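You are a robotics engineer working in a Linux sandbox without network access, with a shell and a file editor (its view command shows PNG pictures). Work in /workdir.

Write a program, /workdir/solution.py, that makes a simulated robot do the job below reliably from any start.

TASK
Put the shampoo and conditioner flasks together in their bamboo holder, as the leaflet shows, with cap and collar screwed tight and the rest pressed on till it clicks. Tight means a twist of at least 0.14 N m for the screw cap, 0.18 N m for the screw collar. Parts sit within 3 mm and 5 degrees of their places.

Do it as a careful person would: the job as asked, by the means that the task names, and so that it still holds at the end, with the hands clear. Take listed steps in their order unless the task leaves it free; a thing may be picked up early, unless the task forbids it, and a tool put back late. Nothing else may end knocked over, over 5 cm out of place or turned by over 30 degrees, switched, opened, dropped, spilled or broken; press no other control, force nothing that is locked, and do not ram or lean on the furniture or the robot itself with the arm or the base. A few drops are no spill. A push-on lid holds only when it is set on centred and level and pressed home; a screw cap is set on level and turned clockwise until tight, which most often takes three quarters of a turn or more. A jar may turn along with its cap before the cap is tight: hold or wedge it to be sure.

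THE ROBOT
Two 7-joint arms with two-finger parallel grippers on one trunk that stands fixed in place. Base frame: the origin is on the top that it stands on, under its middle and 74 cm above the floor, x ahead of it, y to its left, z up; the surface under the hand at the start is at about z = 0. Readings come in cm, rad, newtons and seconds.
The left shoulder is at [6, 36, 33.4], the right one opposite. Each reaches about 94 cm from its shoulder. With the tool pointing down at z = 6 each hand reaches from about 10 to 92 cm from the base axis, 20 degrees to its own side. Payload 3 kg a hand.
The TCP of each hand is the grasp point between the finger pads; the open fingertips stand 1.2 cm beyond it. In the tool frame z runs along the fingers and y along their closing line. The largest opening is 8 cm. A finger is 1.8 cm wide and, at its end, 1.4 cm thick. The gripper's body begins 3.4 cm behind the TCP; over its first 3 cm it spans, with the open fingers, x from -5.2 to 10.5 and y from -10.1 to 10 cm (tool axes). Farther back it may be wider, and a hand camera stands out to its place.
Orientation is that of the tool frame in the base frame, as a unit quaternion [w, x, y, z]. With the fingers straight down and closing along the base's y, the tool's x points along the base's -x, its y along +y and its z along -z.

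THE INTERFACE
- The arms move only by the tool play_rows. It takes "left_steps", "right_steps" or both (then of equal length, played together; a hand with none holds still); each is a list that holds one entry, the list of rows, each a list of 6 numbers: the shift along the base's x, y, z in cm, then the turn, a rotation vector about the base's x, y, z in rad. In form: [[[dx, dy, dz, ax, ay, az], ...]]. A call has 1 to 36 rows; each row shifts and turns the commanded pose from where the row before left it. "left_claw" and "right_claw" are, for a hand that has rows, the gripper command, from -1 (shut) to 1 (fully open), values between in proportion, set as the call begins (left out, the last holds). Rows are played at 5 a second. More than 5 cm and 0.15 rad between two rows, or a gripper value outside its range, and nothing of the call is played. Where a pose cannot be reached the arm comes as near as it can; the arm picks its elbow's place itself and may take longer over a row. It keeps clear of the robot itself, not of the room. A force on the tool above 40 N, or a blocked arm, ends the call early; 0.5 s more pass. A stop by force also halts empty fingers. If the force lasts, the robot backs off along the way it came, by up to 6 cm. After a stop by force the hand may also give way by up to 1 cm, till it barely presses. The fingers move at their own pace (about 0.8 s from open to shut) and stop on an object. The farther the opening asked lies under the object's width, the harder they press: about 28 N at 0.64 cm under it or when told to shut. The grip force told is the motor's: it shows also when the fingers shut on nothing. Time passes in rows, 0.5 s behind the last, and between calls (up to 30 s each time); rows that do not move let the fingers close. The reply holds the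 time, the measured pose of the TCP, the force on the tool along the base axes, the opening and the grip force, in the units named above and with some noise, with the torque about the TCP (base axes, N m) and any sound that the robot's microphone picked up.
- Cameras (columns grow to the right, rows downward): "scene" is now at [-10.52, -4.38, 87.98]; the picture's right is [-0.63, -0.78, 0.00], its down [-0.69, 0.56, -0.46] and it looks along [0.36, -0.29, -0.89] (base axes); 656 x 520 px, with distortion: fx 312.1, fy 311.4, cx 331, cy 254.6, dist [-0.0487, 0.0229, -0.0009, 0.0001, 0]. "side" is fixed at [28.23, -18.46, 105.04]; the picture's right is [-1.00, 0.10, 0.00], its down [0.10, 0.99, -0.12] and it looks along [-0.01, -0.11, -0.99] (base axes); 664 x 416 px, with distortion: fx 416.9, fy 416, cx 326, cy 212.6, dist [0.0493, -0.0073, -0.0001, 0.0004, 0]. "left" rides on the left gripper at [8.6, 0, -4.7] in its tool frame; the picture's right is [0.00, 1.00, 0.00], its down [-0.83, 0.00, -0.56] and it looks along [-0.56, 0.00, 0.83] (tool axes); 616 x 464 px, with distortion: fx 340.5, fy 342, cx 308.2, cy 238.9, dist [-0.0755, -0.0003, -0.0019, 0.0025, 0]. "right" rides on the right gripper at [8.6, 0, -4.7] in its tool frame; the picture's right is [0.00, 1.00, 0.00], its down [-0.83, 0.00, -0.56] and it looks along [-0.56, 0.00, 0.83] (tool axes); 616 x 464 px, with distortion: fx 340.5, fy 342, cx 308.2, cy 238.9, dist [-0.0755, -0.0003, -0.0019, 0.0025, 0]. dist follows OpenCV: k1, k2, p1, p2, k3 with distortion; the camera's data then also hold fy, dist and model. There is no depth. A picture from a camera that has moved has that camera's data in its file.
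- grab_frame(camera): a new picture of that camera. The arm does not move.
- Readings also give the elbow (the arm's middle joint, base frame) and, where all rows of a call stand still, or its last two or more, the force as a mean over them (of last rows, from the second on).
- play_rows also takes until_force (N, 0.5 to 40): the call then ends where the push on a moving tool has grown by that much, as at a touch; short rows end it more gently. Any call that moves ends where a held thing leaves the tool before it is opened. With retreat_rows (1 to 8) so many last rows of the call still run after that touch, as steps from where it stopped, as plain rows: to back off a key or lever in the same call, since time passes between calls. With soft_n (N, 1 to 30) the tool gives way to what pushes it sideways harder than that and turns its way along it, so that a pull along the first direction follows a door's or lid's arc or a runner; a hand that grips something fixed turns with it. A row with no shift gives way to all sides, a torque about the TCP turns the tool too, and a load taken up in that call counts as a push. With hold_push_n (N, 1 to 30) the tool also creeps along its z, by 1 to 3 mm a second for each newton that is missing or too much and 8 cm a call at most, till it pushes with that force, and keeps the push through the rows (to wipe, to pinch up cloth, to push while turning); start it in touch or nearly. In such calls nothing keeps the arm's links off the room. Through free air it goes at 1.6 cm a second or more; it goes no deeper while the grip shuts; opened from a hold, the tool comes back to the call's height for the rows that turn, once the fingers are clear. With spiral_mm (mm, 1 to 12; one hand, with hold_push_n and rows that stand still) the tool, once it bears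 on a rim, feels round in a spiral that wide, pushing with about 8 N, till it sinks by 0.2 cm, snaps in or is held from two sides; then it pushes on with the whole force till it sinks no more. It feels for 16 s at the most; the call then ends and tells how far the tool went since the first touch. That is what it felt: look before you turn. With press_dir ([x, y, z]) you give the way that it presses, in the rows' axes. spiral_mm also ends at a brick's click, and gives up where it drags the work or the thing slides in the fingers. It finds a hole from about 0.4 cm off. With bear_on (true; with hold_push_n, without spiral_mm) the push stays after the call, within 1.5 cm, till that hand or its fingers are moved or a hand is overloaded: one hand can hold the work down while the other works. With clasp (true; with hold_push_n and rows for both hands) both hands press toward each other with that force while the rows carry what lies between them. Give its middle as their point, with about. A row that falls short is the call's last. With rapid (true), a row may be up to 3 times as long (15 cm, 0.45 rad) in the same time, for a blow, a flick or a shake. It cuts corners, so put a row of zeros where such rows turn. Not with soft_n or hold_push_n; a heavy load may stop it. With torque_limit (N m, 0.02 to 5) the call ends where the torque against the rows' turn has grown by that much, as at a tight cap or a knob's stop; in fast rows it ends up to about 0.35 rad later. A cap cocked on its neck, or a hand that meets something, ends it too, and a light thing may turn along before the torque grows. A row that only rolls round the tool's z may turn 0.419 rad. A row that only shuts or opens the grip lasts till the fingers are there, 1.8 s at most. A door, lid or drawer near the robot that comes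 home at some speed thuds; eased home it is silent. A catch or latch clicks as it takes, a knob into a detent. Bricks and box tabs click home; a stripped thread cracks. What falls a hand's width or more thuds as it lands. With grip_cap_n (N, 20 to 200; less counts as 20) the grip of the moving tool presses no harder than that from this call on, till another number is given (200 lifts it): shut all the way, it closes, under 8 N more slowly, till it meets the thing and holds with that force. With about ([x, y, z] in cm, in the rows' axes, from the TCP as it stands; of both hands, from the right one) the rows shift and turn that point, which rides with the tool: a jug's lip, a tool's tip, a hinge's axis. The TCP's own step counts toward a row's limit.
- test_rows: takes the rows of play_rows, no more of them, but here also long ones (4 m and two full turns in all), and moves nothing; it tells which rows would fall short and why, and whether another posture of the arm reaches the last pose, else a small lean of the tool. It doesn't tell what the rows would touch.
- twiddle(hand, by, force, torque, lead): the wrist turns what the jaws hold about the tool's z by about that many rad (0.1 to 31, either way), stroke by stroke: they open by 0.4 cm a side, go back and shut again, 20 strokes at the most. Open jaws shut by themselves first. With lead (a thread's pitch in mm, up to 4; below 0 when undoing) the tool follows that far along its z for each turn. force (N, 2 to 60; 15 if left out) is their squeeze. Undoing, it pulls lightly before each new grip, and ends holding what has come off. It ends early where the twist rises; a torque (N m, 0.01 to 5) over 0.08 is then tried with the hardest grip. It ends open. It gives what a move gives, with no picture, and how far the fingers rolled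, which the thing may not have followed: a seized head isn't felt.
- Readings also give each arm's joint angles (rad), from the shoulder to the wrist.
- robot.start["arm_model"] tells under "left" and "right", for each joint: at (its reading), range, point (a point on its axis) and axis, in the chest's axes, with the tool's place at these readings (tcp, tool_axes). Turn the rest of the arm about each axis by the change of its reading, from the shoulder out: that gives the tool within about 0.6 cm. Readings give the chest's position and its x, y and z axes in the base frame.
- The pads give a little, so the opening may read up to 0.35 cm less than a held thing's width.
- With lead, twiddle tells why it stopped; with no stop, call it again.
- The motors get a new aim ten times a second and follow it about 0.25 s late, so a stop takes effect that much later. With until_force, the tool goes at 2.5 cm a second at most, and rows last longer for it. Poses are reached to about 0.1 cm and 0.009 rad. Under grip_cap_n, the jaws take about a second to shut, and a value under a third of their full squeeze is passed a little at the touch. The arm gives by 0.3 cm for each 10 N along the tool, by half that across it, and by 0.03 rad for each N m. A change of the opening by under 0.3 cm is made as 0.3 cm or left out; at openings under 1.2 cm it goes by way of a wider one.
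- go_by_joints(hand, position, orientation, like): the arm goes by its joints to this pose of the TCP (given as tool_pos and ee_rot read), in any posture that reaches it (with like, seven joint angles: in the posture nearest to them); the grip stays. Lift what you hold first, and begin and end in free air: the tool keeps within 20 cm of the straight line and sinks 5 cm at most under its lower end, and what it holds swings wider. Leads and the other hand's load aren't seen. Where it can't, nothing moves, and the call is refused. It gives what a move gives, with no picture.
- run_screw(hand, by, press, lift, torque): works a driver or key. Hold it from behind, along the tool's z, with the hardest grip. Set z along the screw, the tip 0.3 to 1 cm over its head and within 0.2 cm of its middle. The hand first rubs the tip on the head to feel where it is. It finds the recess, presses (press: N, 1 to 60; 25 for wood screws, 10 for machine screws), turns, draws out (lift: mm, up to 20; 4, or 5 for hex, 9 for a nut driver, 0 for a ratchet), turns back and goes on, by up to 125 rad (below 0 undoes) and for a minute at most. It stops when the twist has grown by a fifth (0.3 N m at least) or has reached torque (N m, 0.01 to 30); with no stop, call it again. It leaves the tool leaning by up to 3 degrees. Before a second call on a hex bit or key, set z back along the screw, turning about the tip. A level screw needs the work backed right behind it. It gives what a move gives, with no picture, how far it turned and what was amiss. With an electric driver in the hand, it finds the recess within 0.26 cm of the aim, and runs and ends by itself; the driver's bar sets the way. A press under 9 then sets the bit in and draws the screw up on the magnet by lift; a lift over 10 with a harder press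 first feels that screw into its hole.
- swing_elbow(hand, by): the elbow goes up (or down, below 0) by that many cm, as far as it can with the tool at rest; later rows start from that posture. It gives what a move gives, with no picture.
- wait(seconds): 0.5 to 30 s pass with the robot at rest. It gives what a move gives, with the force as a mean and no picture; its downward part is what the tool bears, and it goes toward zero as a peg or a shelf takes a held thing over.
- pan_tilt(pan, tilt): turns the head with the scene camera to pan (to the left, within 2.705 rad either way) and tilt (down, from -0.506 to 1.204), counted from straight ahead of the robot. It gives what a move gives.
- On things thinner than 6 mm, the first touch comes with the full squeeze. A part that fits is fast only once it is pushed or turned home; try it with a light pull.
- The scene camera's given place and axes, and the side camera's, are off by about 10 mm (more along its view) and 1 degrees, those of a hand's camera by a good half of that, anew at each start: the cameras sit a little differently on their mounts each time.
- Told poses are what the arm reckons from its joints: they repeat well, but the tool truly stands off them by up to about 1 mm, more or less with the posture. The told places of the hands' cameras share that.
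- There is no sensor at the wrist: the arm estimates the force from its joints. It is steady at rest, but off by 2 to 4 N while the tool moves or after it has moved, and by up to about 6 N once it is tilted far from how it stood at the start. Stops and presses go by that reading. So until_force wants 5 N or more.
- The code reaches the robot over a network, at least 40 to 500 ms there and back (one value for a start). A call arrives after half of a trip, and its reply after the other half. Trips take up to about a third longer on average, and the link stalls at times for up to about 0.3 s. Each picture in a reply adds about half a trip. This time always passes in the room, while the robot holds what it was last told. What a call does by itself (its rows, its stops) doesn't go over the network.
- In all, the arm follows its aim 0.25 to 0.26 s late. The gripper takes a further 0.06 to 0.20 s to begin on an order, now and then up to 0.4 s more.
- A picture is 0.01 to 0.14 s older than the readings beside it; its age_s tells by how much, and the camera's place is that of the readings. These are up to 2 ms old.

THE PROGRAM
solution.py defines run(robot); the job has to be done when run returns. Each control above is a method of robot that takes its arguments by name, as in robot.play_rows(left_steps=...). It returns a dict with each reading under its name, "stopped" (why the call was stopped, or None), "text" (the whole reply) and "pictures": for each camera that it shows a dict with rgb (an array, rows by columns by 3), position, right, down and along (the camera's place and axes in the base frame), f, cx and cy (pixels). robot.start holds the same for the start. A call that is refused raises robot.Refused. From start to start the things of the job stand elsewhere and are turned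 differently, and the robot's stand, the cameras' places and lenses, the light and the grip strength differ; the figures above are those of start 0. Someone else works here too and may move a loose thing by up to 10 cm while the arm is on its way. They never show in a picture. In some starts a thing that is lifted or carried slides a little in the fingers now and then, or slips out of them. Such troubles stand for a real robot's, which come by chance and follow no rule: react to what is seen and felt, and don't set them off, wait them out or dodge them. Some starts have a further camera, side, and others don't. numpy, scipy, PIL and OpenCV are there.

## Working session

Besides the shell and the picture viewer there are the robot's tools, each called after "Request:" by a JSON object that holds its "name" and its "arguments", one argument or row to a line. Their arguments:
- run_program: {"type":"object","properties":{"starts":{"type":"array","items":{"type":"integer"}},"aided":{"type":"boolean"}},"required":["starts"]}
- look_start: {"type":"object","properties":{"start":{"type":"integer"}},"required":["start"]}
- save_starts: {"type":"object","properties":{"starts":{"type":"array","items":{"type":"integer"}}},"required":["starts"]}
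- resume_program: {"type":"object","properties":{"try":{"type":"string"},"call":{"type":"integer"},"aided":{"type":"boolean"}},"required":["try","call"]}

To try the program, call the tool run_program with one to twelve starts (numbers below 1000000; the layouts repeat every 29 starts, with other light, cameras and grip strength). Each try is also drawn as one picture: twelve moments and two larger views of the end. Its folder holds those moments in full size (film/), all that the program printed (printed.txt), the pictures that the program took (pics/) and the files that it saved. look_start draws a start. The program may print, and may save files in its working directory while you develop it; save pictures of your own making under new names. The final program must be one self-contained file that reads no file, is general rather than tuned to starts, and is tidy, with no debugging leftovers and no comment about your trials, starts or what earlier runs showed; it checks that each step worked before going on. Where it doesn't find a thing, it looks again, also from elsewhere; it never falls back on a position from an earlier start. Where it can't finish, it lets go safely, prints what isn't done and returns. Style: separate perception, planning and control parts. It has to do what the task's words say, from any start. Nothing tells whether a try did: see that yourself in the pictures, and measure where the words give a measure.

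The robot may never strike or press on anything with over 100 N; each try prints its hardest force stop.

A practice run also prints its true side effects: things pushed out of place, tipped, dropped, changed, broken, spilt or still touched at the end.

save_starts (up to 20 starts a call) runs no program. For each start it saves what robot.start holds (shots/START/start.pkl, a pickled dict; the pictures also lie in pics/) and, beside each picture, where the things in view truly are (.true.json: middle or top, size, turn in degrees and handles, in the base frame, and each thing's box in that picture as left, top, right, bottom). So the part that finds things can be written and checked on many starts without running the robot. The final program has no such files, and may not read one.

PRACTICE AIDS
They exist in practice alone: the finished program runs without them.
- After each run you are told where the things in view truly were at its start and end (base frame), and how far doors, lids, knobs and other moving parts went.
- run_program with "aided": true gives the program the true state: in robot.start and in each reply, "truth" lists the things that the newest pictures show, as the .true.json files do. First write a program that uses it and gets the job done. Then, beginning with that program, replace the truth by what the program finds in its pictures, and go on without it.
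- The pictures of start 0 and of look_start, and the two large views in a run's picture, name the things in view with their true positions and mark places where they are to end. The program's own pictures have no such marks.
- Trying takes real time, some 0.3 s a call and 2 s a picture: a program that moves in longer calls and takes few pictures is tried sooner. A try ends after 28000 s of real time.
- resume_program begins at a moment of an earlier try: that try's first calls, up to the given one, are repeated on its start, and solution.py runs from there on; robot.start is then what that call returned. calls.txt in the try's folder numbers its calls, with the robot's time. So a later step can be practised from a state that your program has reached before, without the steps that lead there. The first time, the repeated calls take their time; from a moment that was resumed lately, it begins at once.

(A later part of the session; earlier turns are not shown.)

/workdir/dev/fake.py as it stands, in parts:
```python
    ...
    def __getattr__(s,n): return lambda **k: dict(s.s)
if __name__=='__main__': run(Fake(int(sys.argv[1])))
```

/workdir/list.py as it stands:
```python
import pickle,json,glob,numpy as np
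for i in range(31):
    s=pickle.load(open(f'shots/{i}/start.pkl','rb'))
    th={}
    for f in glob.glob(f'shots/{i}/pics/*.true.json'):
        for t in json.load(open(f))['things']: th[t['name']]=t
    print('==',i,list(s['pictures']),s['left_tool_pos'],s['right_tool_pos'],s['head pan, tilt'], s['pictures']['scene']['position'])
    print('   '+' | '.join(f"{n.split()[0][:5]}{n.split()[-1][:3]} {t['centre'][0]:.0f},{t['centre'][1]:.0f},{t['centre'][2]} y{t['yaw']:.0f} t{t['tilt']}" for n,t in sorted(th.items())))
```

```bash
cd /workdir; cat > dev/mont.py <<'E'
import sys,cv2,numpy as np
def mont(files,out,cols=3,scale=1.0):
    ims=[cv2.imread(f) if isinstance(f,str) else f for f in files]
    h,w=max(i.shape[0] for i in ims),max(i.shape[1] for i in ims)
    o=[]
    for f,i in zip(files,ims):
        c=np.zeros((h,w,3),np.uint8); c[:i.shape[0],:i.shape[1]]=i
        if isinstance(f,str): cv2.putText(c,f.split('/')[-3][:11]+' '+f.split('/')[-1][:-4],(4,16),0,.55,(0,255,255),1)
        o.append(c)
    while len(o)%cols: o.append(np.zeros_like(o[0]))
    m=np.vstack([np.hstack(o[k:k+cols]) for k in range(0,len(o),cols)])
    cv2.imwrite(out,cv2.resize(m,None,fx=scale,fy=scale,interpolation=cv2.INTER_AREA))
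if __name__=='__main__': mont(sys.argv[4:],sys.argv[1],int(sys.argv[2]),float(sys.argv[3]))
E
python3 dev/mont.py /tmp/m1.png 4 0.75 $(ls runs/005_start0/pics/*_right.png | sed -n '2,17p'); python3 dev/mont.py /tmp/m2.png 4 0.75 $(ls runs/008_start17/pics/*_right.png | sed -n '2,17p'); python3 list.py | cut -c1-420 | head -62
```

```text
== 0 ['scene', 'right', 'left', 'side'] [48.42, -2.75, 29.3] [42.42, -53.18, 29.61] [-0.675, 1.098] [-10.52  -4.38  87.98]
   condifla 44,-39,7.6 y-147 t0 | flaskhol 30,-22,2.1 y-45 t0 | innervia 46,-29,2.4 y-95 t0 | leafllea 60,-2,13.3 y-36 t0 | neckplu 38,-11,0.9 y162 t0 | nozzlins 20,-31,1.0 y-135 t0 | ovalcom 7,-16,2.1 y137 t90 | screwcap 14,-25,1.2 y24 t0 | screwcol 46,-50,0.9 y138 t0 | shampfla 18,-7,7.6 y43 t0 | shorttop 12,1,1.2 y-152 t0 | talltop 29,-42,2.1 y-81 t90
== 1 ['scene', 'right', 'left', 'side'] [48.45, -2.97, 30.53] [69.41, -36.0, 24.06] [-0.59, 1.016] [-9.64 -4.27 88.58]
   condifla 55,-39,7.6 y-2 t0 | flaskhol 29,-27,2.1 y73 t0 | innervia 7,-24,2.4 y-66 t0 | leafllea 62,-10,13.3 y-40 t0 | neckplu 7,-11,0.9 y78 t0 | nozzlins 48,-22,1.0 y125 t0 | ovalcom 16,4,2.1 y-50 t90 | screwcap 10,-6,1.2 y172 t0 | screwcol 41,-15,0.9 y-101 t0 | shampfla 30,0,7.6 y-26 t0 | shorttop 24,-10,1.2 y8 t0 | talltop 47,-32,2.1 y-129 t90
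== 2 ['scene', 'right', 'left', 'side'] [42.3, 44.69, 35.02] [65.53, 2.5, 27.82] [0.438, 1.03] [-9.16  3.21 88.48]
   condifla 24,10,7.6 y-153 t0 | flaskhol 30,40,2.1 y147 t0 | innervia 17,19,2.4 y37 t0 | leafllea 55,0,13.3 y-132 t0 | neckplu 52,24,0.9 y-72 t0 | nozzlins 15,6,1.0 y70 t0 | ovalcom 35,58,2.1 y-172 t90 | screwcap 58,27,1.2 y80 t0 | screwcol 35,7,0.9 y-145 t0 | shampfla 60,42,7.6 y-96 t0 | shorttop 50,33,1.2 y135 t0 | talltop 40,21,2.1 y150 t90
== 3 ['scene', 'right', 'left', 'side'] [45.63, 49.24, 25.23] [56.74, 10.75, 34.39] [0.552, 1.044] [-9.66  3.9  88.37]
   condifla 21,10,7.6 y97 t0 | flaskhol 34,23,2.1 y-135 t0 | innervia 21,32,2.4 y-139 t0 | leafllea 57,5,13.3 y-133 t0 | neckplu 35,39,0.9 y79 t0 | nozzlins 20,-4,1.0 y-156 t0 | ovalcom 37,46,2.1 y-39 t90 | screwcap 41,37,1.2 y-110 t0 | screwcol 41,16,0.9 y-163 t0 | shampfla 63,40,7.6 y41 t0 | shorttop 50,42,1.2 y168 t0 | talltop 14,22,2.1 y-146 t90
== 4 ['scene', 'right', 'left', 'side'] [37.95, 53.75, 31.44] [48.49, 1.25, 29.65] [0.436, 1.025] [-9.11  3.21 88.52]
   condifla 28,15,7.6 y37 t0 | flaskhol 46,35,2.1 y48 t0 | innervia 19,17,2.4 y136 t0 | leafllea 59,6,13.3 y-142 t0 | neckplu 47,54,0.9 y-174 t0 | nozzlins 23,6,1.0 y17 t0 | ovalcom 43,16,2.1 y10 t90 | screwcap 65,37,1.2 y-150 t0 | screwcol 25,-14,0.9 y54 t0 | shampfla 18,29,7.6 y70 t0 | shorttop 32,50,1.2 y88 t0 | talltop 28,-0,2.1 y47 t90
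== 5 ['scene', 'right', 'left', 'side'] [56.21, -5.0, 32.05] [34.25, -48.7, 34.65] [-0.374, 1.08] [-9.34 -2.6  88.1 ]
   condifla 30,-49,7.6 y-128 t0 | flaskhol 36,-24,2.1 y-34 t0 | innervia 18,-30,2.4 y76 t0 | leafllea 54,-0,13.3 y-48 t0 | neckplu 3,-22,0.9 y-115 t0 | nozzlins 66,-38,1.0 y-165 t0 | ovalcom 22,5,2.1 y-148 t90 | screwcap 32,-4,1.2 y-174 t0 | screwcol 48,-19,0.9 y-102 t0 | shampfla 28,-33,7.6 y-33 t0 | shorttop 18,-16,1.2 y115 t0 | talltop 53,-35,2.1 y-134 t90
== 6 ['scene', 'right', 'left', 'side'] [57.33, -9.42, 27.97] [46.98, -49.48, 35.82] [-0.525, 0.967] [-9.06 -4.02 88.96]
   condifla 64,-42,7.6 y-169 t0 | flaskhol 44,-27,2.1 y-113 t0 | innervia 28,-42,2.4 y-53 t0 | leafllea 54,4,13.3 y-46 t0 | neckplu 25,-7,0.9 y-25 t0 | nozzlins 58,-33,1.0 y-106 t0 | ovalcom 8,-19,2.1 y13 t90 | screwcap 13,-9,1.2 y-32 t0 | screwcol 20,-31,0.9 y67 t0 | shampfla 29,3,7.6 y-5 t0 | shorttop 20,-14,1.2 y79 t0 | talltop 24,-50,2.1 y-140 t90
== 7 ['scene', 'right', 'left', 'side'] [60.32, -10.46, 28.35] [42.7, -50.14, 35.23] [-0.387, 1.105] [-9.56 -2.62 87.94]
   condifla 21,-27,7.6 y-120 t0 | flaskhol 39,-30,2.1 y-127 t0 | innervia 56,-26,2.4 y-160 t0 | leafllea 59,-1,13.3 y-36 t0 | neckplu 10,-15,0.9 y147 t0 | nozzlins 40,-46,1.0 y124 t0 | ovalcom 38,-7,2.1 y81 t90 | screwcap 32,0,1.2 y134 t0 | screwcol 47,-54,0.9 y-34 t0 | shampfla 21,4,7.6 y-44 t0 | shorttop 2,-19,1.2 y-165 t0 | talltop 62,-33,2.1 y180 t90
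== 8 ['scene', 'right', 'left', 'side'] [46.66, 50.58, 33.41] [51.61, 10.16, 34.45] [0.302, 1.157] [-9.78  1.94 87.59]
   condifla 20,1,7.6 y-56 t0 | flaskhol 28,16,2.1 y-137 t0 | innervia 22,-7,2.4 y117 t0 | leafllea 55,-0,13.3 y-142 t0 | neckplu 5,9,0.9 y-133 t0 | nozzlins 38,12,1.0 y-120 t0 | ovalcom 36,34,2.1 y82 t90 | screwcap 56,37,1.2 y-135 t0 | screwcol 9,0,0.9 y-160 t0 | shampfla 24,30,7.6 y145 t0 | shorttop 48,29,1.2 y83 t0 | talltop 1,19,2.1 y87 t90
== 9 ['scene', 'right', 'left', 'side'] [53.93, -7.75, 35.87] [41.39, -51.35, 32.53] [-0.298, 1.115] [-9.31 -2.06 87.61]
   condifla 32,-46,7.6 y-103 t0 | flaskhol 37,-24,2.1 y138 t0 | innervia 58,-27,2.4 y154 t0 | leafllea 52,5,13.3 y-43 t0 | neckplu 33,-35,0.9 y-26 t0 | nozzlins 43,-38,1.0 y-24 t0 | ovalcom 12,-19,2.1 y-50 t90 | screwcap 8,-2,1.2 y45 t0 | screwcol 60,-38,0.9 y17 t0 | shampfla 34,1,7.6 y-12 t0 | shorttop 41,-14,1.2 y127 t0 | talltop 24,-39,2.1 y107 t90
== 10 ['scene', 'right', 'left', 'side'] [65.25, -2.98, 25.84] [33.96, -49.99, 31.8] [-0.323, 1.122] [-9.55 -2.16 87.81]
   condifla 45,-37,7.6 y-152 t0 | flaskhol 32,-22,2.1 y-50 t0 | innervia 26,-38,2.4 y58 t0 | leafllea 53,1,13.3 y-41 t0 | neckplu 16,-23,0.9 y36 t0 | nozzlins 29,-51,1.0 y-107 t0 | ovalcom 9,-8,2.1 y39 t90 | screwcap 3,-23,1.2 y139 t0 | screwcol 58,-32,0.9 y92 t0 | shampfla 24,0,7.6 y58 t0 | shorttop 42,-13,1.2 y34 t0 | talltop 48,-49,2.1 y101 t90
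== 11 ['scene', 'right', 'left', 'side'] [52.2, -4.42, 35.45] [37.12, -54.63, 27.6] [-0.546, 1.075] [-9.85 -3.73 88.14]
   condifla 48,-46,7.6 y-85 t0 | flaskhol 25,-41,2.1 y48 t0 | innervia 66,-38,2.4 y116 t0 | leafllea 56,1,13.3 y-39 t0 | neckplu 32,1,0.9 y-17 t0 | nozzlins 30,-51,1.0 y-57 t0 | ovalcom 16,-2,2.1 y156 t90 | screwcap 36,-8,1.2 y-33 t0 | screwcol 38,-22,0.9 y-12 t0 | shampfla 26,-16,7.6 y116 t0 | shorttop 45,-14,1.2 y-2 t0 | talltop 43,-29,2.1 y151 t90
== 12 ['scene', 'right', 'left', 'side'] [52.08, -7.58, 36.14] [39.97, -54.0, 26.09] [-0.531, 1.124] [-10.14  -3.44  87.81]
   condifla 43,-30,7.6 y22 t0 | flaskhol 32,-14,2.1 y-122 t0 | innervia 50,-17,2.4 y103 t0 | leafllea 56,-2,13.3 y-41 t0 | neckplu 33,-33,0.9 y-56 t0 | nozzlins 27,-38,1.0 y-72 t0 | ovalcom 8,-12,2.1 y-57 t90 | screwcap 36,-26,1.2 y-116 t0 | screwcol 32,-50,0.9 y-169 t0 | shampfla 48,-24,7.6 y-45 t0 | shorttop 19,5,1.2 y160 t0 | talltop 22,-46,2.1 y-40 t90
== 13 ['scene', 'right', 'left', 'side'] [48.38, 45.2, 30.86] [48.4, -3.13, 35.35] [0.129, 1.117] [-9.2   0.87 87.85]
   condifla 15,-9,7.6 y-106 t0 | flaskhol 33,24,2.1 y-134 t0 | innervia 5,18,2.4 y-26 t0 | leafllea 56,-1,13.3 y-147 t0 | neckplu 50,28,0.9 y-28 t0 | nozzlins 34,6,1.0 y138 t0 | ovalcom 64,31,2.1 y-66 t90 | screwcap 39,8,1.2 y3 t0 | screwcol 24,12,0.9 y-73 t0 | shampfla 44,36,7.6 y146 t0 | shorttop 21,27,1.2 y147 t0 | talltop 15,5,2.1 y-44 t90
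== 14 ['scene', 'right', 'left', 'side'] [51.73, -7.23, 33.32] [38.32, -53.73, 32.07] [-0.487, 1.096] [-9.79 -3.28 88.  ]
   condifla 41,-43,7.6 y94 t0 | flaskhol 34,-22,2.1 y-47 t0 | innervia 20,-9,2.4 y160 t0 | leafllea 56,2,13.3 y-44 t0 | neckplu 22,7,0.9 y169 t0 | nozzlins 19,-23,1.0 y-132 t0 | ovalcom 28,-32,2.1 y150 t90 | screwcap 10,-8,1.2 y89 t0 | screwcol 51,-47,0.9 y-88 t0 | shampfla 43,-9,7.6 y-165 t0 | shorttop 28,-2,1.2 y145 t0 | talltop 62,-35,2.1 y169 t90
== 15 ['scene', 'right', 'left', 'side'] [51.88, -6.76, 30.63] [69.43, -36.02, 24.08] [-0.103, 1.063] [-8.74 -0.75 88.24]
   condifla 45,-33,7.6 y-70 t0 | flaskhol 24,-14,2.1 y-46 t0 | innervia 36,-7,2.4 y-56 t0 | leafllea 53,5,13.3 y-39 t0 | neckplu 20,8,0.9 y130 t0 | nozzlins 62,-31,1.0 y-116 t0 | ovalcom 11,-24,2.1 y-39 t90 | screwcap 19,14,1.2 y178 t0 | screwcol 18,-39,0.9 y-50 t0 | shampfla 26,1,7.6 y150 t0 | shorttop 21,-26,1.2 y52 t0 | talltop 43,-16,2.1 y147 t90
== 16 ['scene', 'right', 'left', 'side'] [54.22, -9.37, 33.46] [44.54, -50.09, 32.05] [-0.539, 0.951] [-8.92 -4.24 88.94]
   condifla 63,-46,7.6 y-51 t0 | flaskhol 34,-24,2.1 y42 t0 | innervia 23,-45,2.4 y-121 t0 | leafllea 56,1,13.3 y-46 t0 | neckplu 15,-16,0.9 y-141 t0 | nozzlins 55,-32,1.0 y89 t0 | ovalcom 30,-6,2.1 y67 t90 | screwcap 25,-17,1.2 y101 t0 | screwcol 52,-17,0.9 y74 t0 | shampfla 29,-41,7.6 y122 t0 | shorttop 22,4,1.2 y-4 t0 | talltop 44,-38,2.1 y-76 t90
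== 17 ['scene', 'right', 'left', 'side'] [48.3, -3.84, 26.88] [36.06, -46.35, 31.54] [-0.358, 1.056] [-9.11 -2.57 88.28]
   condifla 53,-28,7.6 y34 t0 | flaskhol 37,-23,2.1 y-45 t0 | innervia 48,-55,2.4 y-90 t0 | leafllea 55,1,13.3 y-48 t0 | neckplu 48,-21,0.9 y-37 t0 | nozzlins 28,-44,1.0 y-94 t0 | ovalcom 18,-11,2.1 y138 t90 | screwcap 24,6,1.2 y-104 t0 | screwcol 39,-45,0.9 y0 t0 | shampfla 30,0,7.6 y49 t0 | shorttop 15,-24,1.2 y-12 t0 | talltop 29,-34,2.1 y146 t90
== 18 ['scene', 'right', 'left', 'side'] [40.21, 55.87, 31.57] [62.26, 0.18, 35.55] [0.223, 1.1] [-9.17  1.55 87.98]
   condifla 24,-1,7.6 y100 t0 | flaskhol 43,34,2.1 y47 t0 | innervia 34,20,2.4 y98 t0 | leafllea 56,1,13.3 y-140 t0 | neckplu 24,35,0.9 y-55 t0 | nozzlins 47,13,1.0 y109 t0 | ovalcom 37,44,2.1 y-12 t90 | screwcap 16,27,1.2 y11 t0 | screwcol 34,9,0.9 y-80 t0 | shampfla 46,21,7.6 y49 t0 | shorttop 58,36,1.2 y32 t0 | talltop 19,10,2.1 y-161 t90
== 19 ['scene', 'right', 'left', 'side'] [55.62, -6.14, 32.1] [44.63, -47.75, 27.02] [-0.438, 1.082] [-9.53 -3.02 88.09]
   condifla 32,-40,7.6 y1 t0 | flaskhol 34,-23,2.1 y-45 t0 | innervia 46,-33,2.4 y12 t0 | leafllea 61,-4,13.3 y-42 t0 | neckplu 11,-6,0.9 y75 t0 | nozzlins 27,-31,1.0 y-58 t0 | ovalcom 20,-8,2.1 y51 t90 | screwcap 40,-9,1.2 y116 t0 | screwcol 51,-22,0.9 y-50 t0 | shampfla 32,-5,7.6 y-35 t0 | shorttop 20,-25,1.2 y-83 t0 | talltop 59,-34,2.1 y-83 t90
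== 20 ['scene', 'right', 'left', 'side'] [32.48, 48.4, 32.61] [59.39, 1.28, 27.3] [0.386, 1.044] [-9.09  2.8  88.38]
   condifla 22,-4,7.6 y-85 t0 | flaskhol 36,22,2.1 y-117 t0 | innervia 21,13,2.4 y-105 t0 | leafllea 57,-1,13.3 y-130 t0 | neckplu 38,56,0.9 y-152 t0 | nozzlins 28,6,1.0 y66 t0 | ovalcom 45,44,2.1 y123 t90 | screwcap 31,33,1.2 y64 t0 | screwcol 40,5,0.9 y85 t0 | shampfla 60,28,7.6 y18 t0 | shorttop 22,37,1.2 y117 t0 | talltop 15,20,2.1 y-176 t90
== 21 ['scene', 'right', 'left', 'side'] [39.16, 45.73, 26.13] [52.88, 10.64, 25.46] [0.414, 1.007] [-8.93  3.1  88.64]
   condifla 24,32,7.6 y147 t0 | flaskhol 35,25,2.1 y-136 t0 | innervia 25,10,2.4 y62 t0 | leafllea 60,4,13.3 y-132 t0 | neckplu 28,44,0.9 y-172 t0 | nozzlins 32,-8,1.0 y-149 t0 | ovalcom 38,13,2.1 y77 t90 | screwcap 49,48,1.2 y53 t0 | screwcol 33,40,0.9 y-174 t0 | shampfla 55,30,7.6 y-175 t0 | shorttop 42,43,1.2 y-20 t0 | talltop 17,19,2.1 y122 t90
== 22 ['scene', 'right', 'left', 'side'] [35.03, 48.88, 25.81] [54.61, 1.73, 35.03] [0.424, 1.094] [-9.58  2.9  88.01]
   condifla 27,39,7.6 y109 t0 | flaskhol 38,20,2.1 y55 t0 | innervia 44,12,2.4 y-66 t0 | leafllea 62,6,13.3 y-130 t0 | neckplu 42,48,0.9 y-80 t0 | nozzlins 4,17,1.0 y31 t0 | ovalcom 33,54,2.1 y21 t90 | screwcap 49,35,1.2 y-148 t0 | screwcol 9,11,0.9 y-142 t0 | shampfla 56,26,7.6 y158 t0 | shorttop 55,44,1.2 y-1 t0 | talltop 22,10,2.1 y10 t90
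== 23 ['scene', 'right', 'left', 'side'] [55.54, -6.9, 34.73] [44.43, -46.29, 26.91] [-0.4, 1.098] [-9.55 -2.73 87.99]
   condifla 44,-40,7.6 y-167 t0 | flaskhol 30,-14,2.1 y141 t0 | innervia 59,-29,2.4 y-59 t0 | leafllea 57,-1,13.3 y-52 t0 | neckplu 13,-11,0.9 y-17 t0 | nozzlins 52,-33,1.0 y-41 t0 | ovalcom 15,1,2.1 y75 t90 | screwcap 25,6,1.2 y-54 t0 | screwcol 38,-33,0.9 y-54 t0 | shampfla 36,-4,7.6 y126 t0 | shorttop 18,-30,1.2 y-169 t0 | talltop 24,-44,2.1 y53 t90
== 24 ['scene', 'right', 'left', 'side'] [47.99, -7.09, 36.1] [34.07, -48.28, 32.22] [-0.422, 1.107] [-9.67 -2.84 87.93]
   condifla 56,-25,7.6 y143 t0 | flaskhol 35,-26,2.1 y-46 t0 | innervia 26,-35,2.4 y-158 t0 | leafllea 59,-0,13.3 y-40 t0 | neckplu 1,-18,0.9 y120 t0 | nozzlins 36,-43,1.0 y138 t0 | ovalcom 13,4,2.1 y146 t90 | screwcap 23,-7,1.2 y132 t0 | screwcol 54,-38,0.9 y-116 t0 | shampfla 21,-16,7.6 y146 t0 | shorttop 31,0,1.2 y143 t0 | talltop 37,-13,2.1 y87 t90
== 25 ['scene', 'right', 'left', 'side'] [60.38, -1.36, 30.03] [42.4, -45.51, 28.44] [-0.562, 1.11] [-10.15  -3.68  87.9 ]
   condifla 44,-45,7.6 y64 t0 | flaskhol 26,-22,2.1 y46 t0 | innervia 51,-27,2.4 y12 t0 | leafllea 50,5,13.3 y-33 t0 | neckplu 35,-42,0.9 y-114 t0 | nozzlins 53,-41,1.0 y116 t0 | ovalcom 11,-17,2.1 y36 t90 | screwcap 19,1,1.2 y-94 t0 | screwcol 38,-8,0.9 y-43 t0 | shampfla 9,-7,7.6 y-95 t0 | shorttop 40,-36,1.2 y-48 t0 | talltop 68,-30,2.1 y83 t90
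== 26 ['scene', 'right', 'left', 'side'] [48.42, -3.18, 35.67] [42.52, -55.42, 29.85] [-0.422, 1.133] [-9.87 -2.76 87.75]
   condifla 46,-33,7.6 y34 t0 | flaskhol 29,-9,2.1 y38 t0 | innervia 44,-13,2.4 y-123 t0 | leafllea 59,-7,13.3 y-47 t0 | neckplu 32,-28,0.9 y1 t0 | nozzlins 24,-34,1.0 y154 t0 | ovalcom 6,-9,2.1 y-107 t90 | screwcap 19,-2,1.2 y22 t0 | screwcol 36,-47,0.9 y139 t0 | shampfla 43,-22,7.6 y-19 t0 | shorttop 21,8,1.2 y-24 t0 | talltop 40,-39,2.1 y-148 t90
== 27 ['scene', 'right', 'left', 'side'] [36.58, 56.35, 27.98] [55.39, 8.0, 32.36] [0.354, 1.086] [-9.32  2.46 88.07]
   condifla 18,25,7.6 y60 t0 | flaskhol 36,26,2.1 y-138 t0 | innervia 14,2,2.4 y155 t0 | leafllea 58,-0,13.3 y-130 t0 | neckplu 63,37,0.9 y-49 t0 | nozzlins 6,22,1.0 y90 t0 | ovalcom 59,51,2.1 y-173 t90 | screwcap 36,50,1.2 y108 t0 | screwcol 40,42,0.9 y-48 t0 | shampfla 45,15,7.6 y116 t0 | shorttop 54,34,1.2 y-148 t0 | talltop 22,5,2.1 y91 t90
== 28 ['scene', 'right', 'left', 'side'] [54.43, -5.29, 30.27] [47.41, -50.86, 34.91] [-0.316, 1.08] [-9.19 -2.22 88.12]
   condifla 26,-37,7.6 y20 t0 | flaskhol 34,-18,2.1 y-149 t0 | innervia 45,-45,2.4 y-114 t0 | leafllea 52,2,13.3 y-43 t0 | neckplu 33,-4,0.9 y31 t0 | nozzlins 52,-22,1.0 y-66 t0 | ovalcom 26,6,2.1 y174 t90 | screwcap 12,5,1.2 y-99 t0 | screwcol 22,-28,0.9 y41 t0 | shampfla 24,-32,2.0 y-75 t89 | shorttop 22,-4,1.2 y135 t0 | talltop 66,-30,2.1 y72 t90
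== 29 ['scene', 'right', 'left', 'side'] [48.5, -0.58, 33.88] [41.93, -54.41, 28.22] [-0.291, 1.127] [-9.52 -1.94 87.78]
   condifla 44,-39,7.6 y-147 t0 | flaskhol 30,-22,2.1 y-45 t0 | innervia 46,-29,2.4 y-95 t0 | leafllea 60,-2,13.3 y-36 t0 | neckplu 38,-11,0.9 y162 t0 | nozzlins 20,-31,1.0 y-135 t0 | ovalcom 7,-16,2.1 y137 t90 | screwcap 14,-25,1.2 y24 t0 | screwcol 46,-50,0.9 y138 t0 | shampfla 18,-7,7.6 y43 t0 | shorttop 12,1,1.2 y-152 t0 | talltop 29,-42,2.1 y-81 t90
== 30 ['scene', 'right', 'left', 'side'] [55.48, -11.0, 32.45] [69.46, -36.01, 24.08] [-0.175, 1.115] [-9.23 -1.19 87.87]
   condifla 55,-39,7.6 y-2 t0 | flaskhol 29,-27,2.1 y73 t0 | innervia 7,-24,2.4 y-66 t0 | leafllea 62,-10,13.3 y-40 t0 | neckplu 7,-11,0.9 y78 t0 | nozzlins 48,-22,1.0 y125 t0 | ovalcom 16,4,2.1 y-50 t90 | screwcap 10,-6,1.2 y172 t0 | screwcol 41,-15,0.9 y-101 t0 | shampfla 30,0,7.6 y-26 t0 | shorttop 24,-10,1.2 y8 t0 | talltop 47,-32,2.1 y-129 t90
```

View /tmp/m1.png

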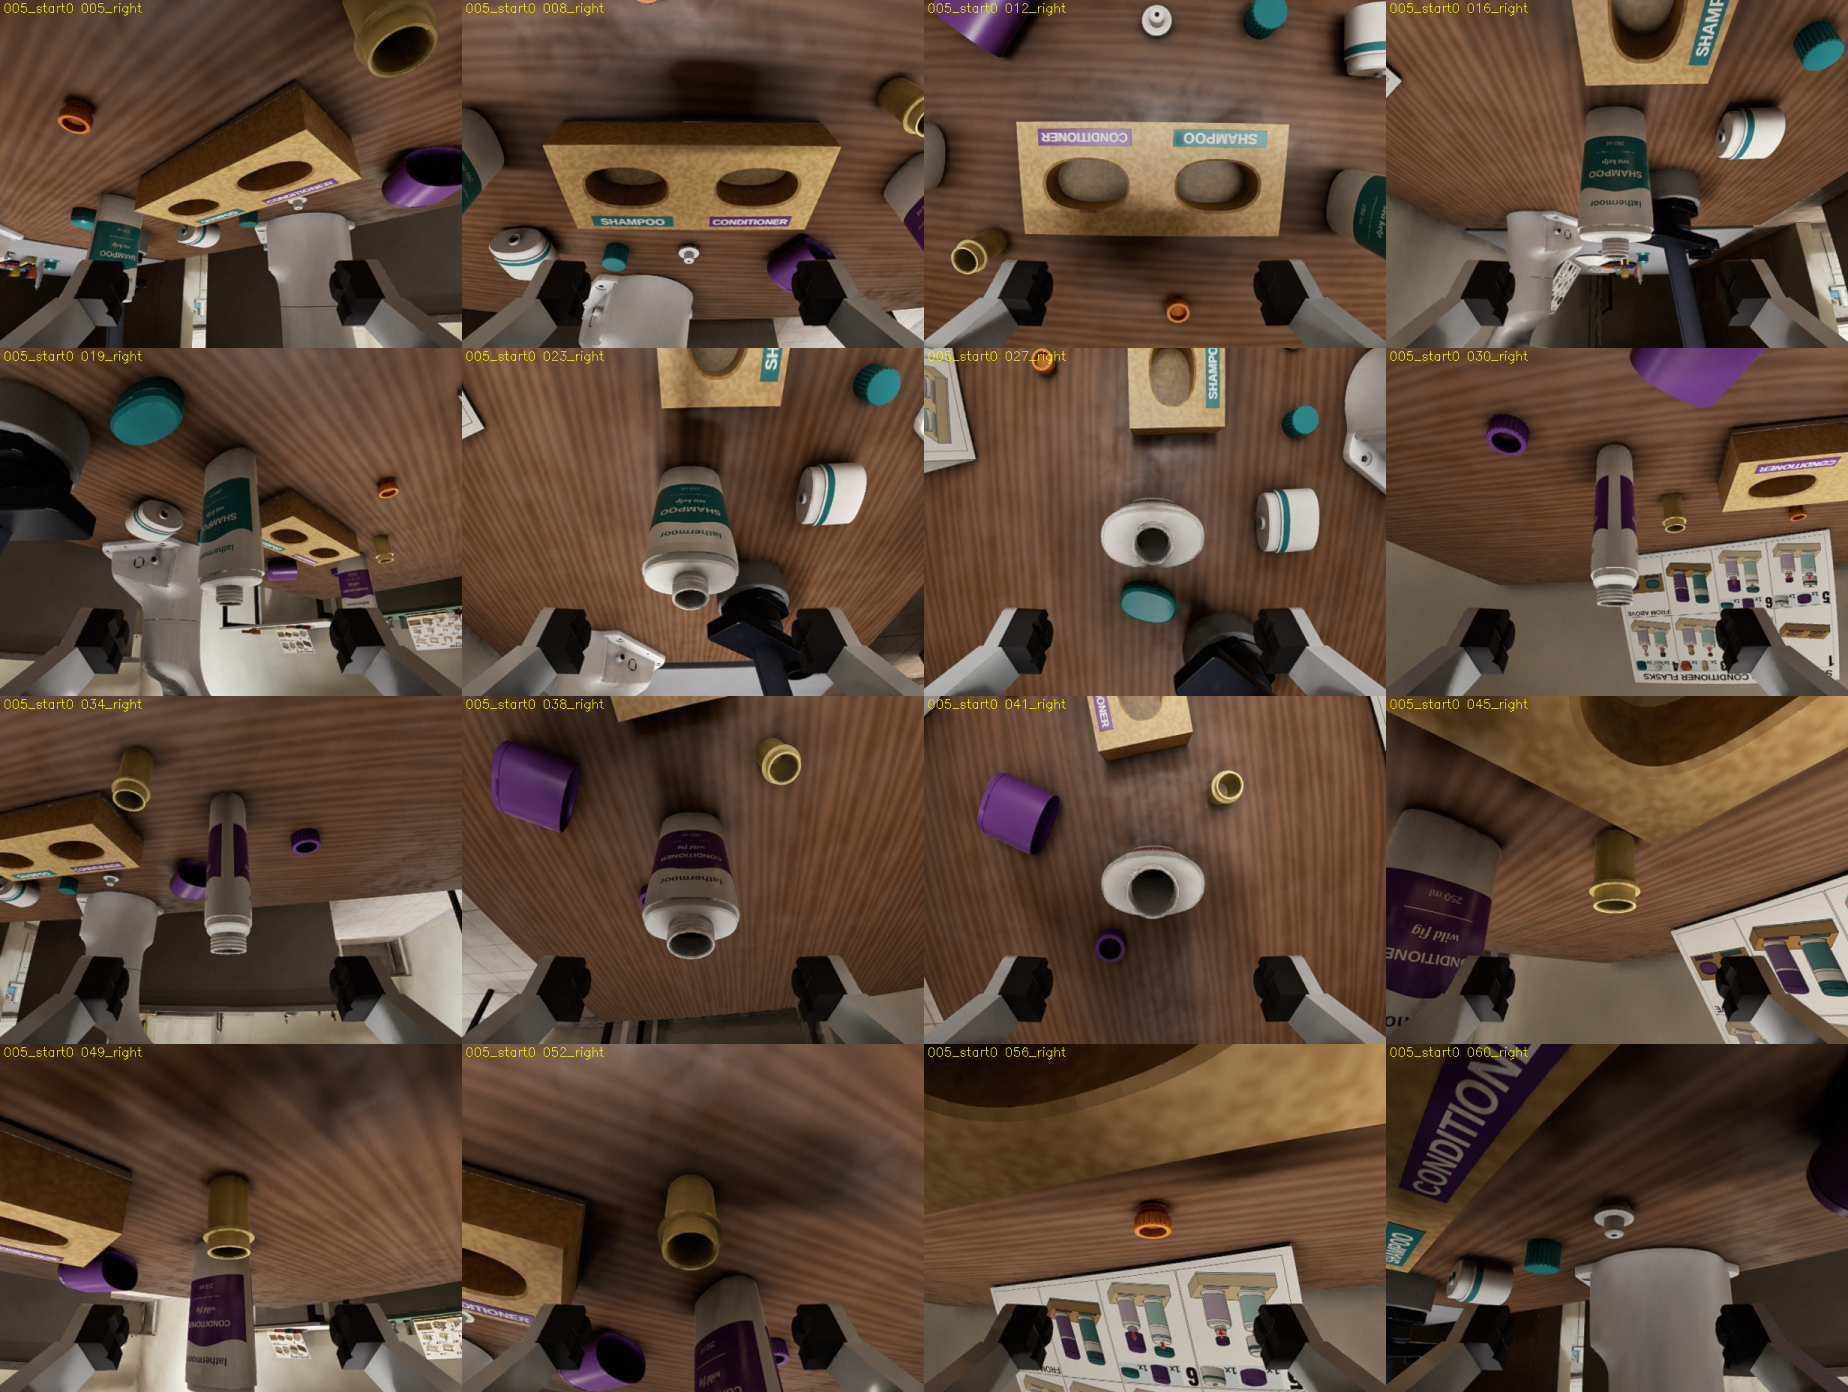

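View /tmp/m2.png

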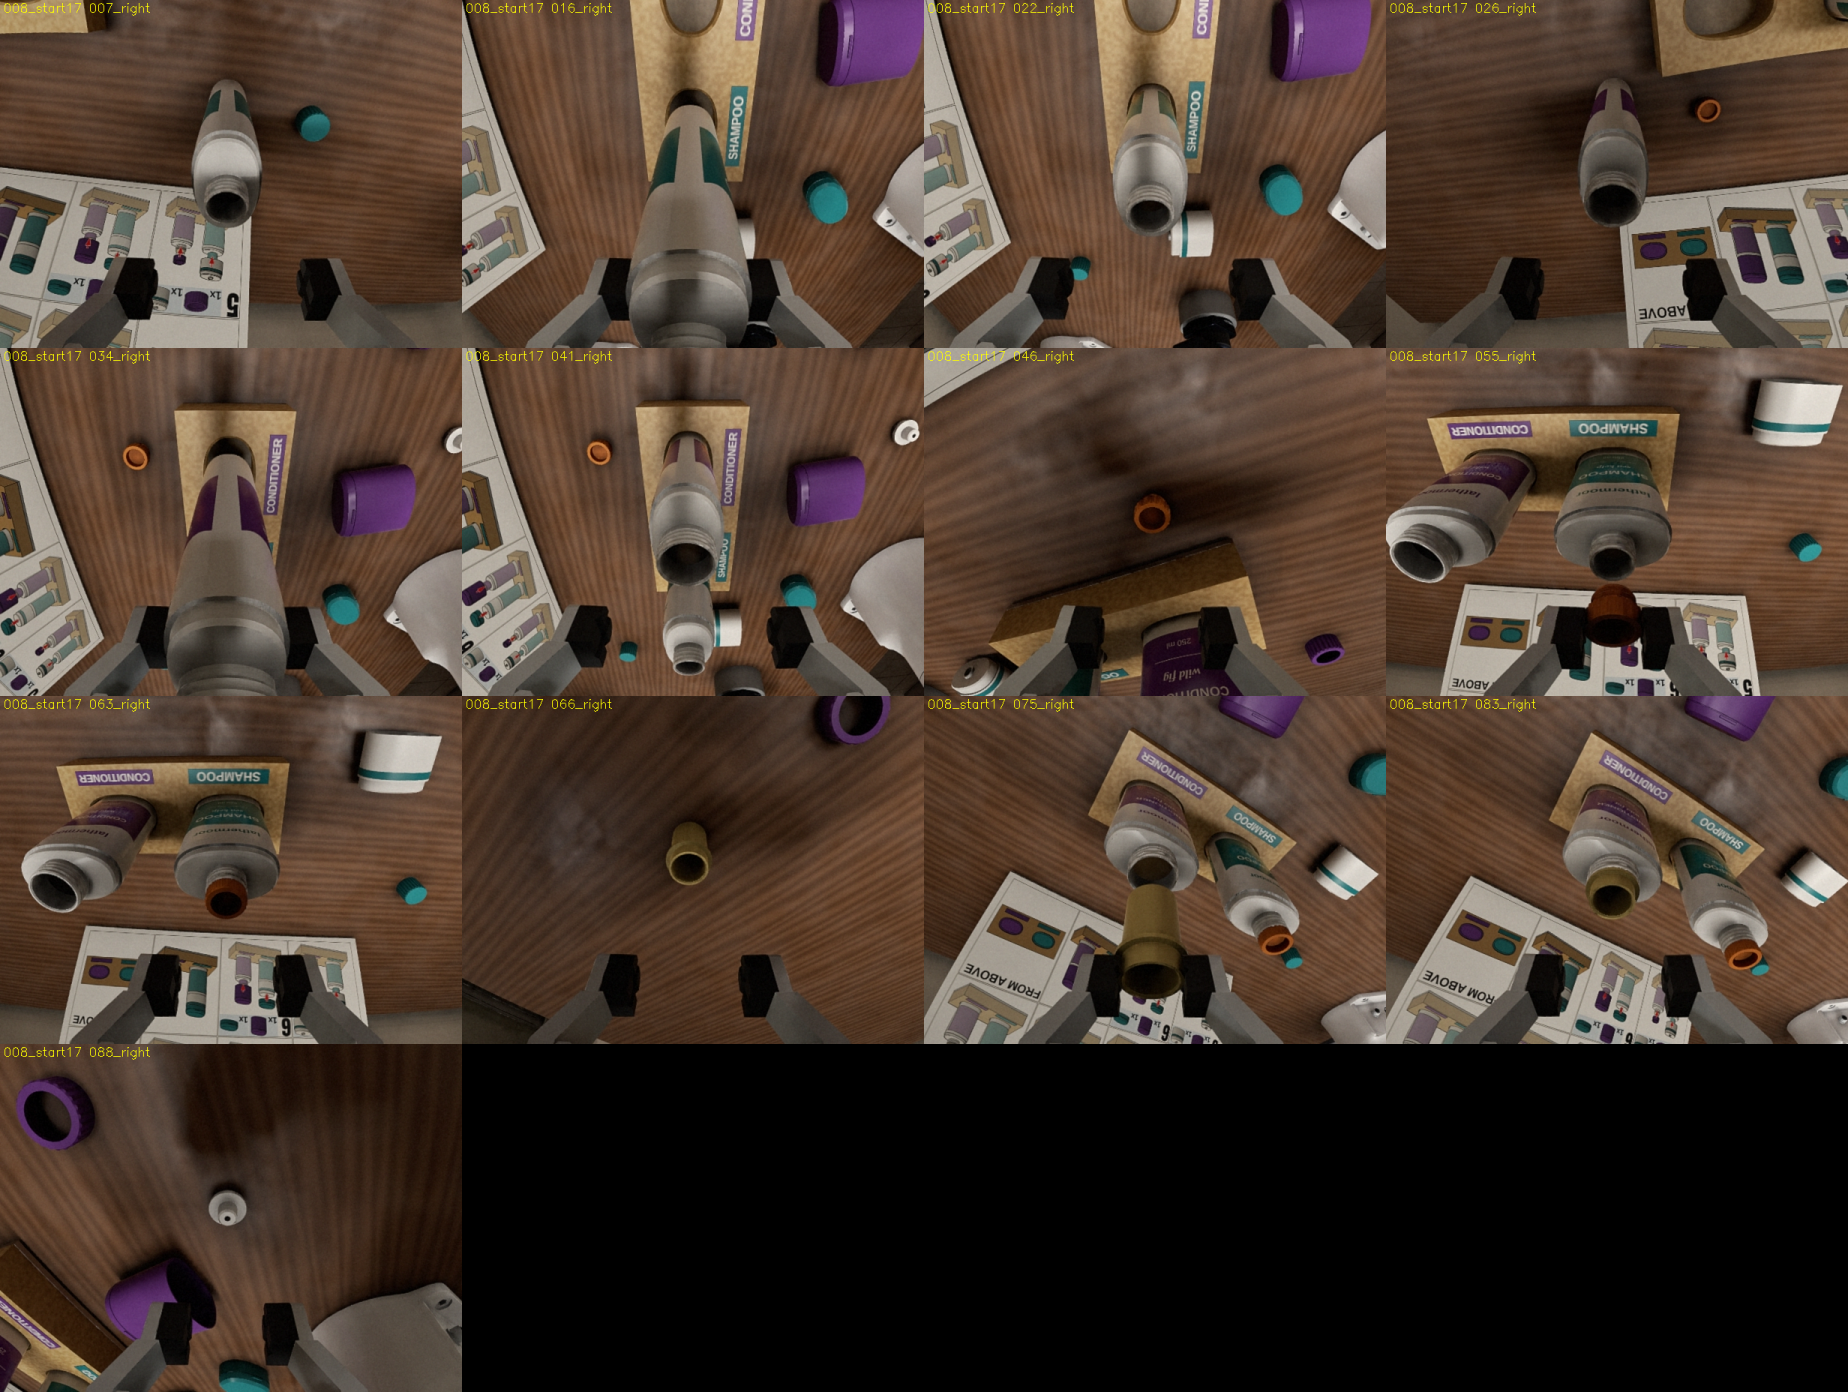

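```bash
cd /workdir; python3 dev/mont.py /tmp/m1.png 5 0.58 $(for i in 1 2 3 4 5 8 11 12 13 15 18 22 25 27 28 29 30 9 20 24; do echo shots/$i/pics/000_scene.png; done)
```

```text
(no output)
```

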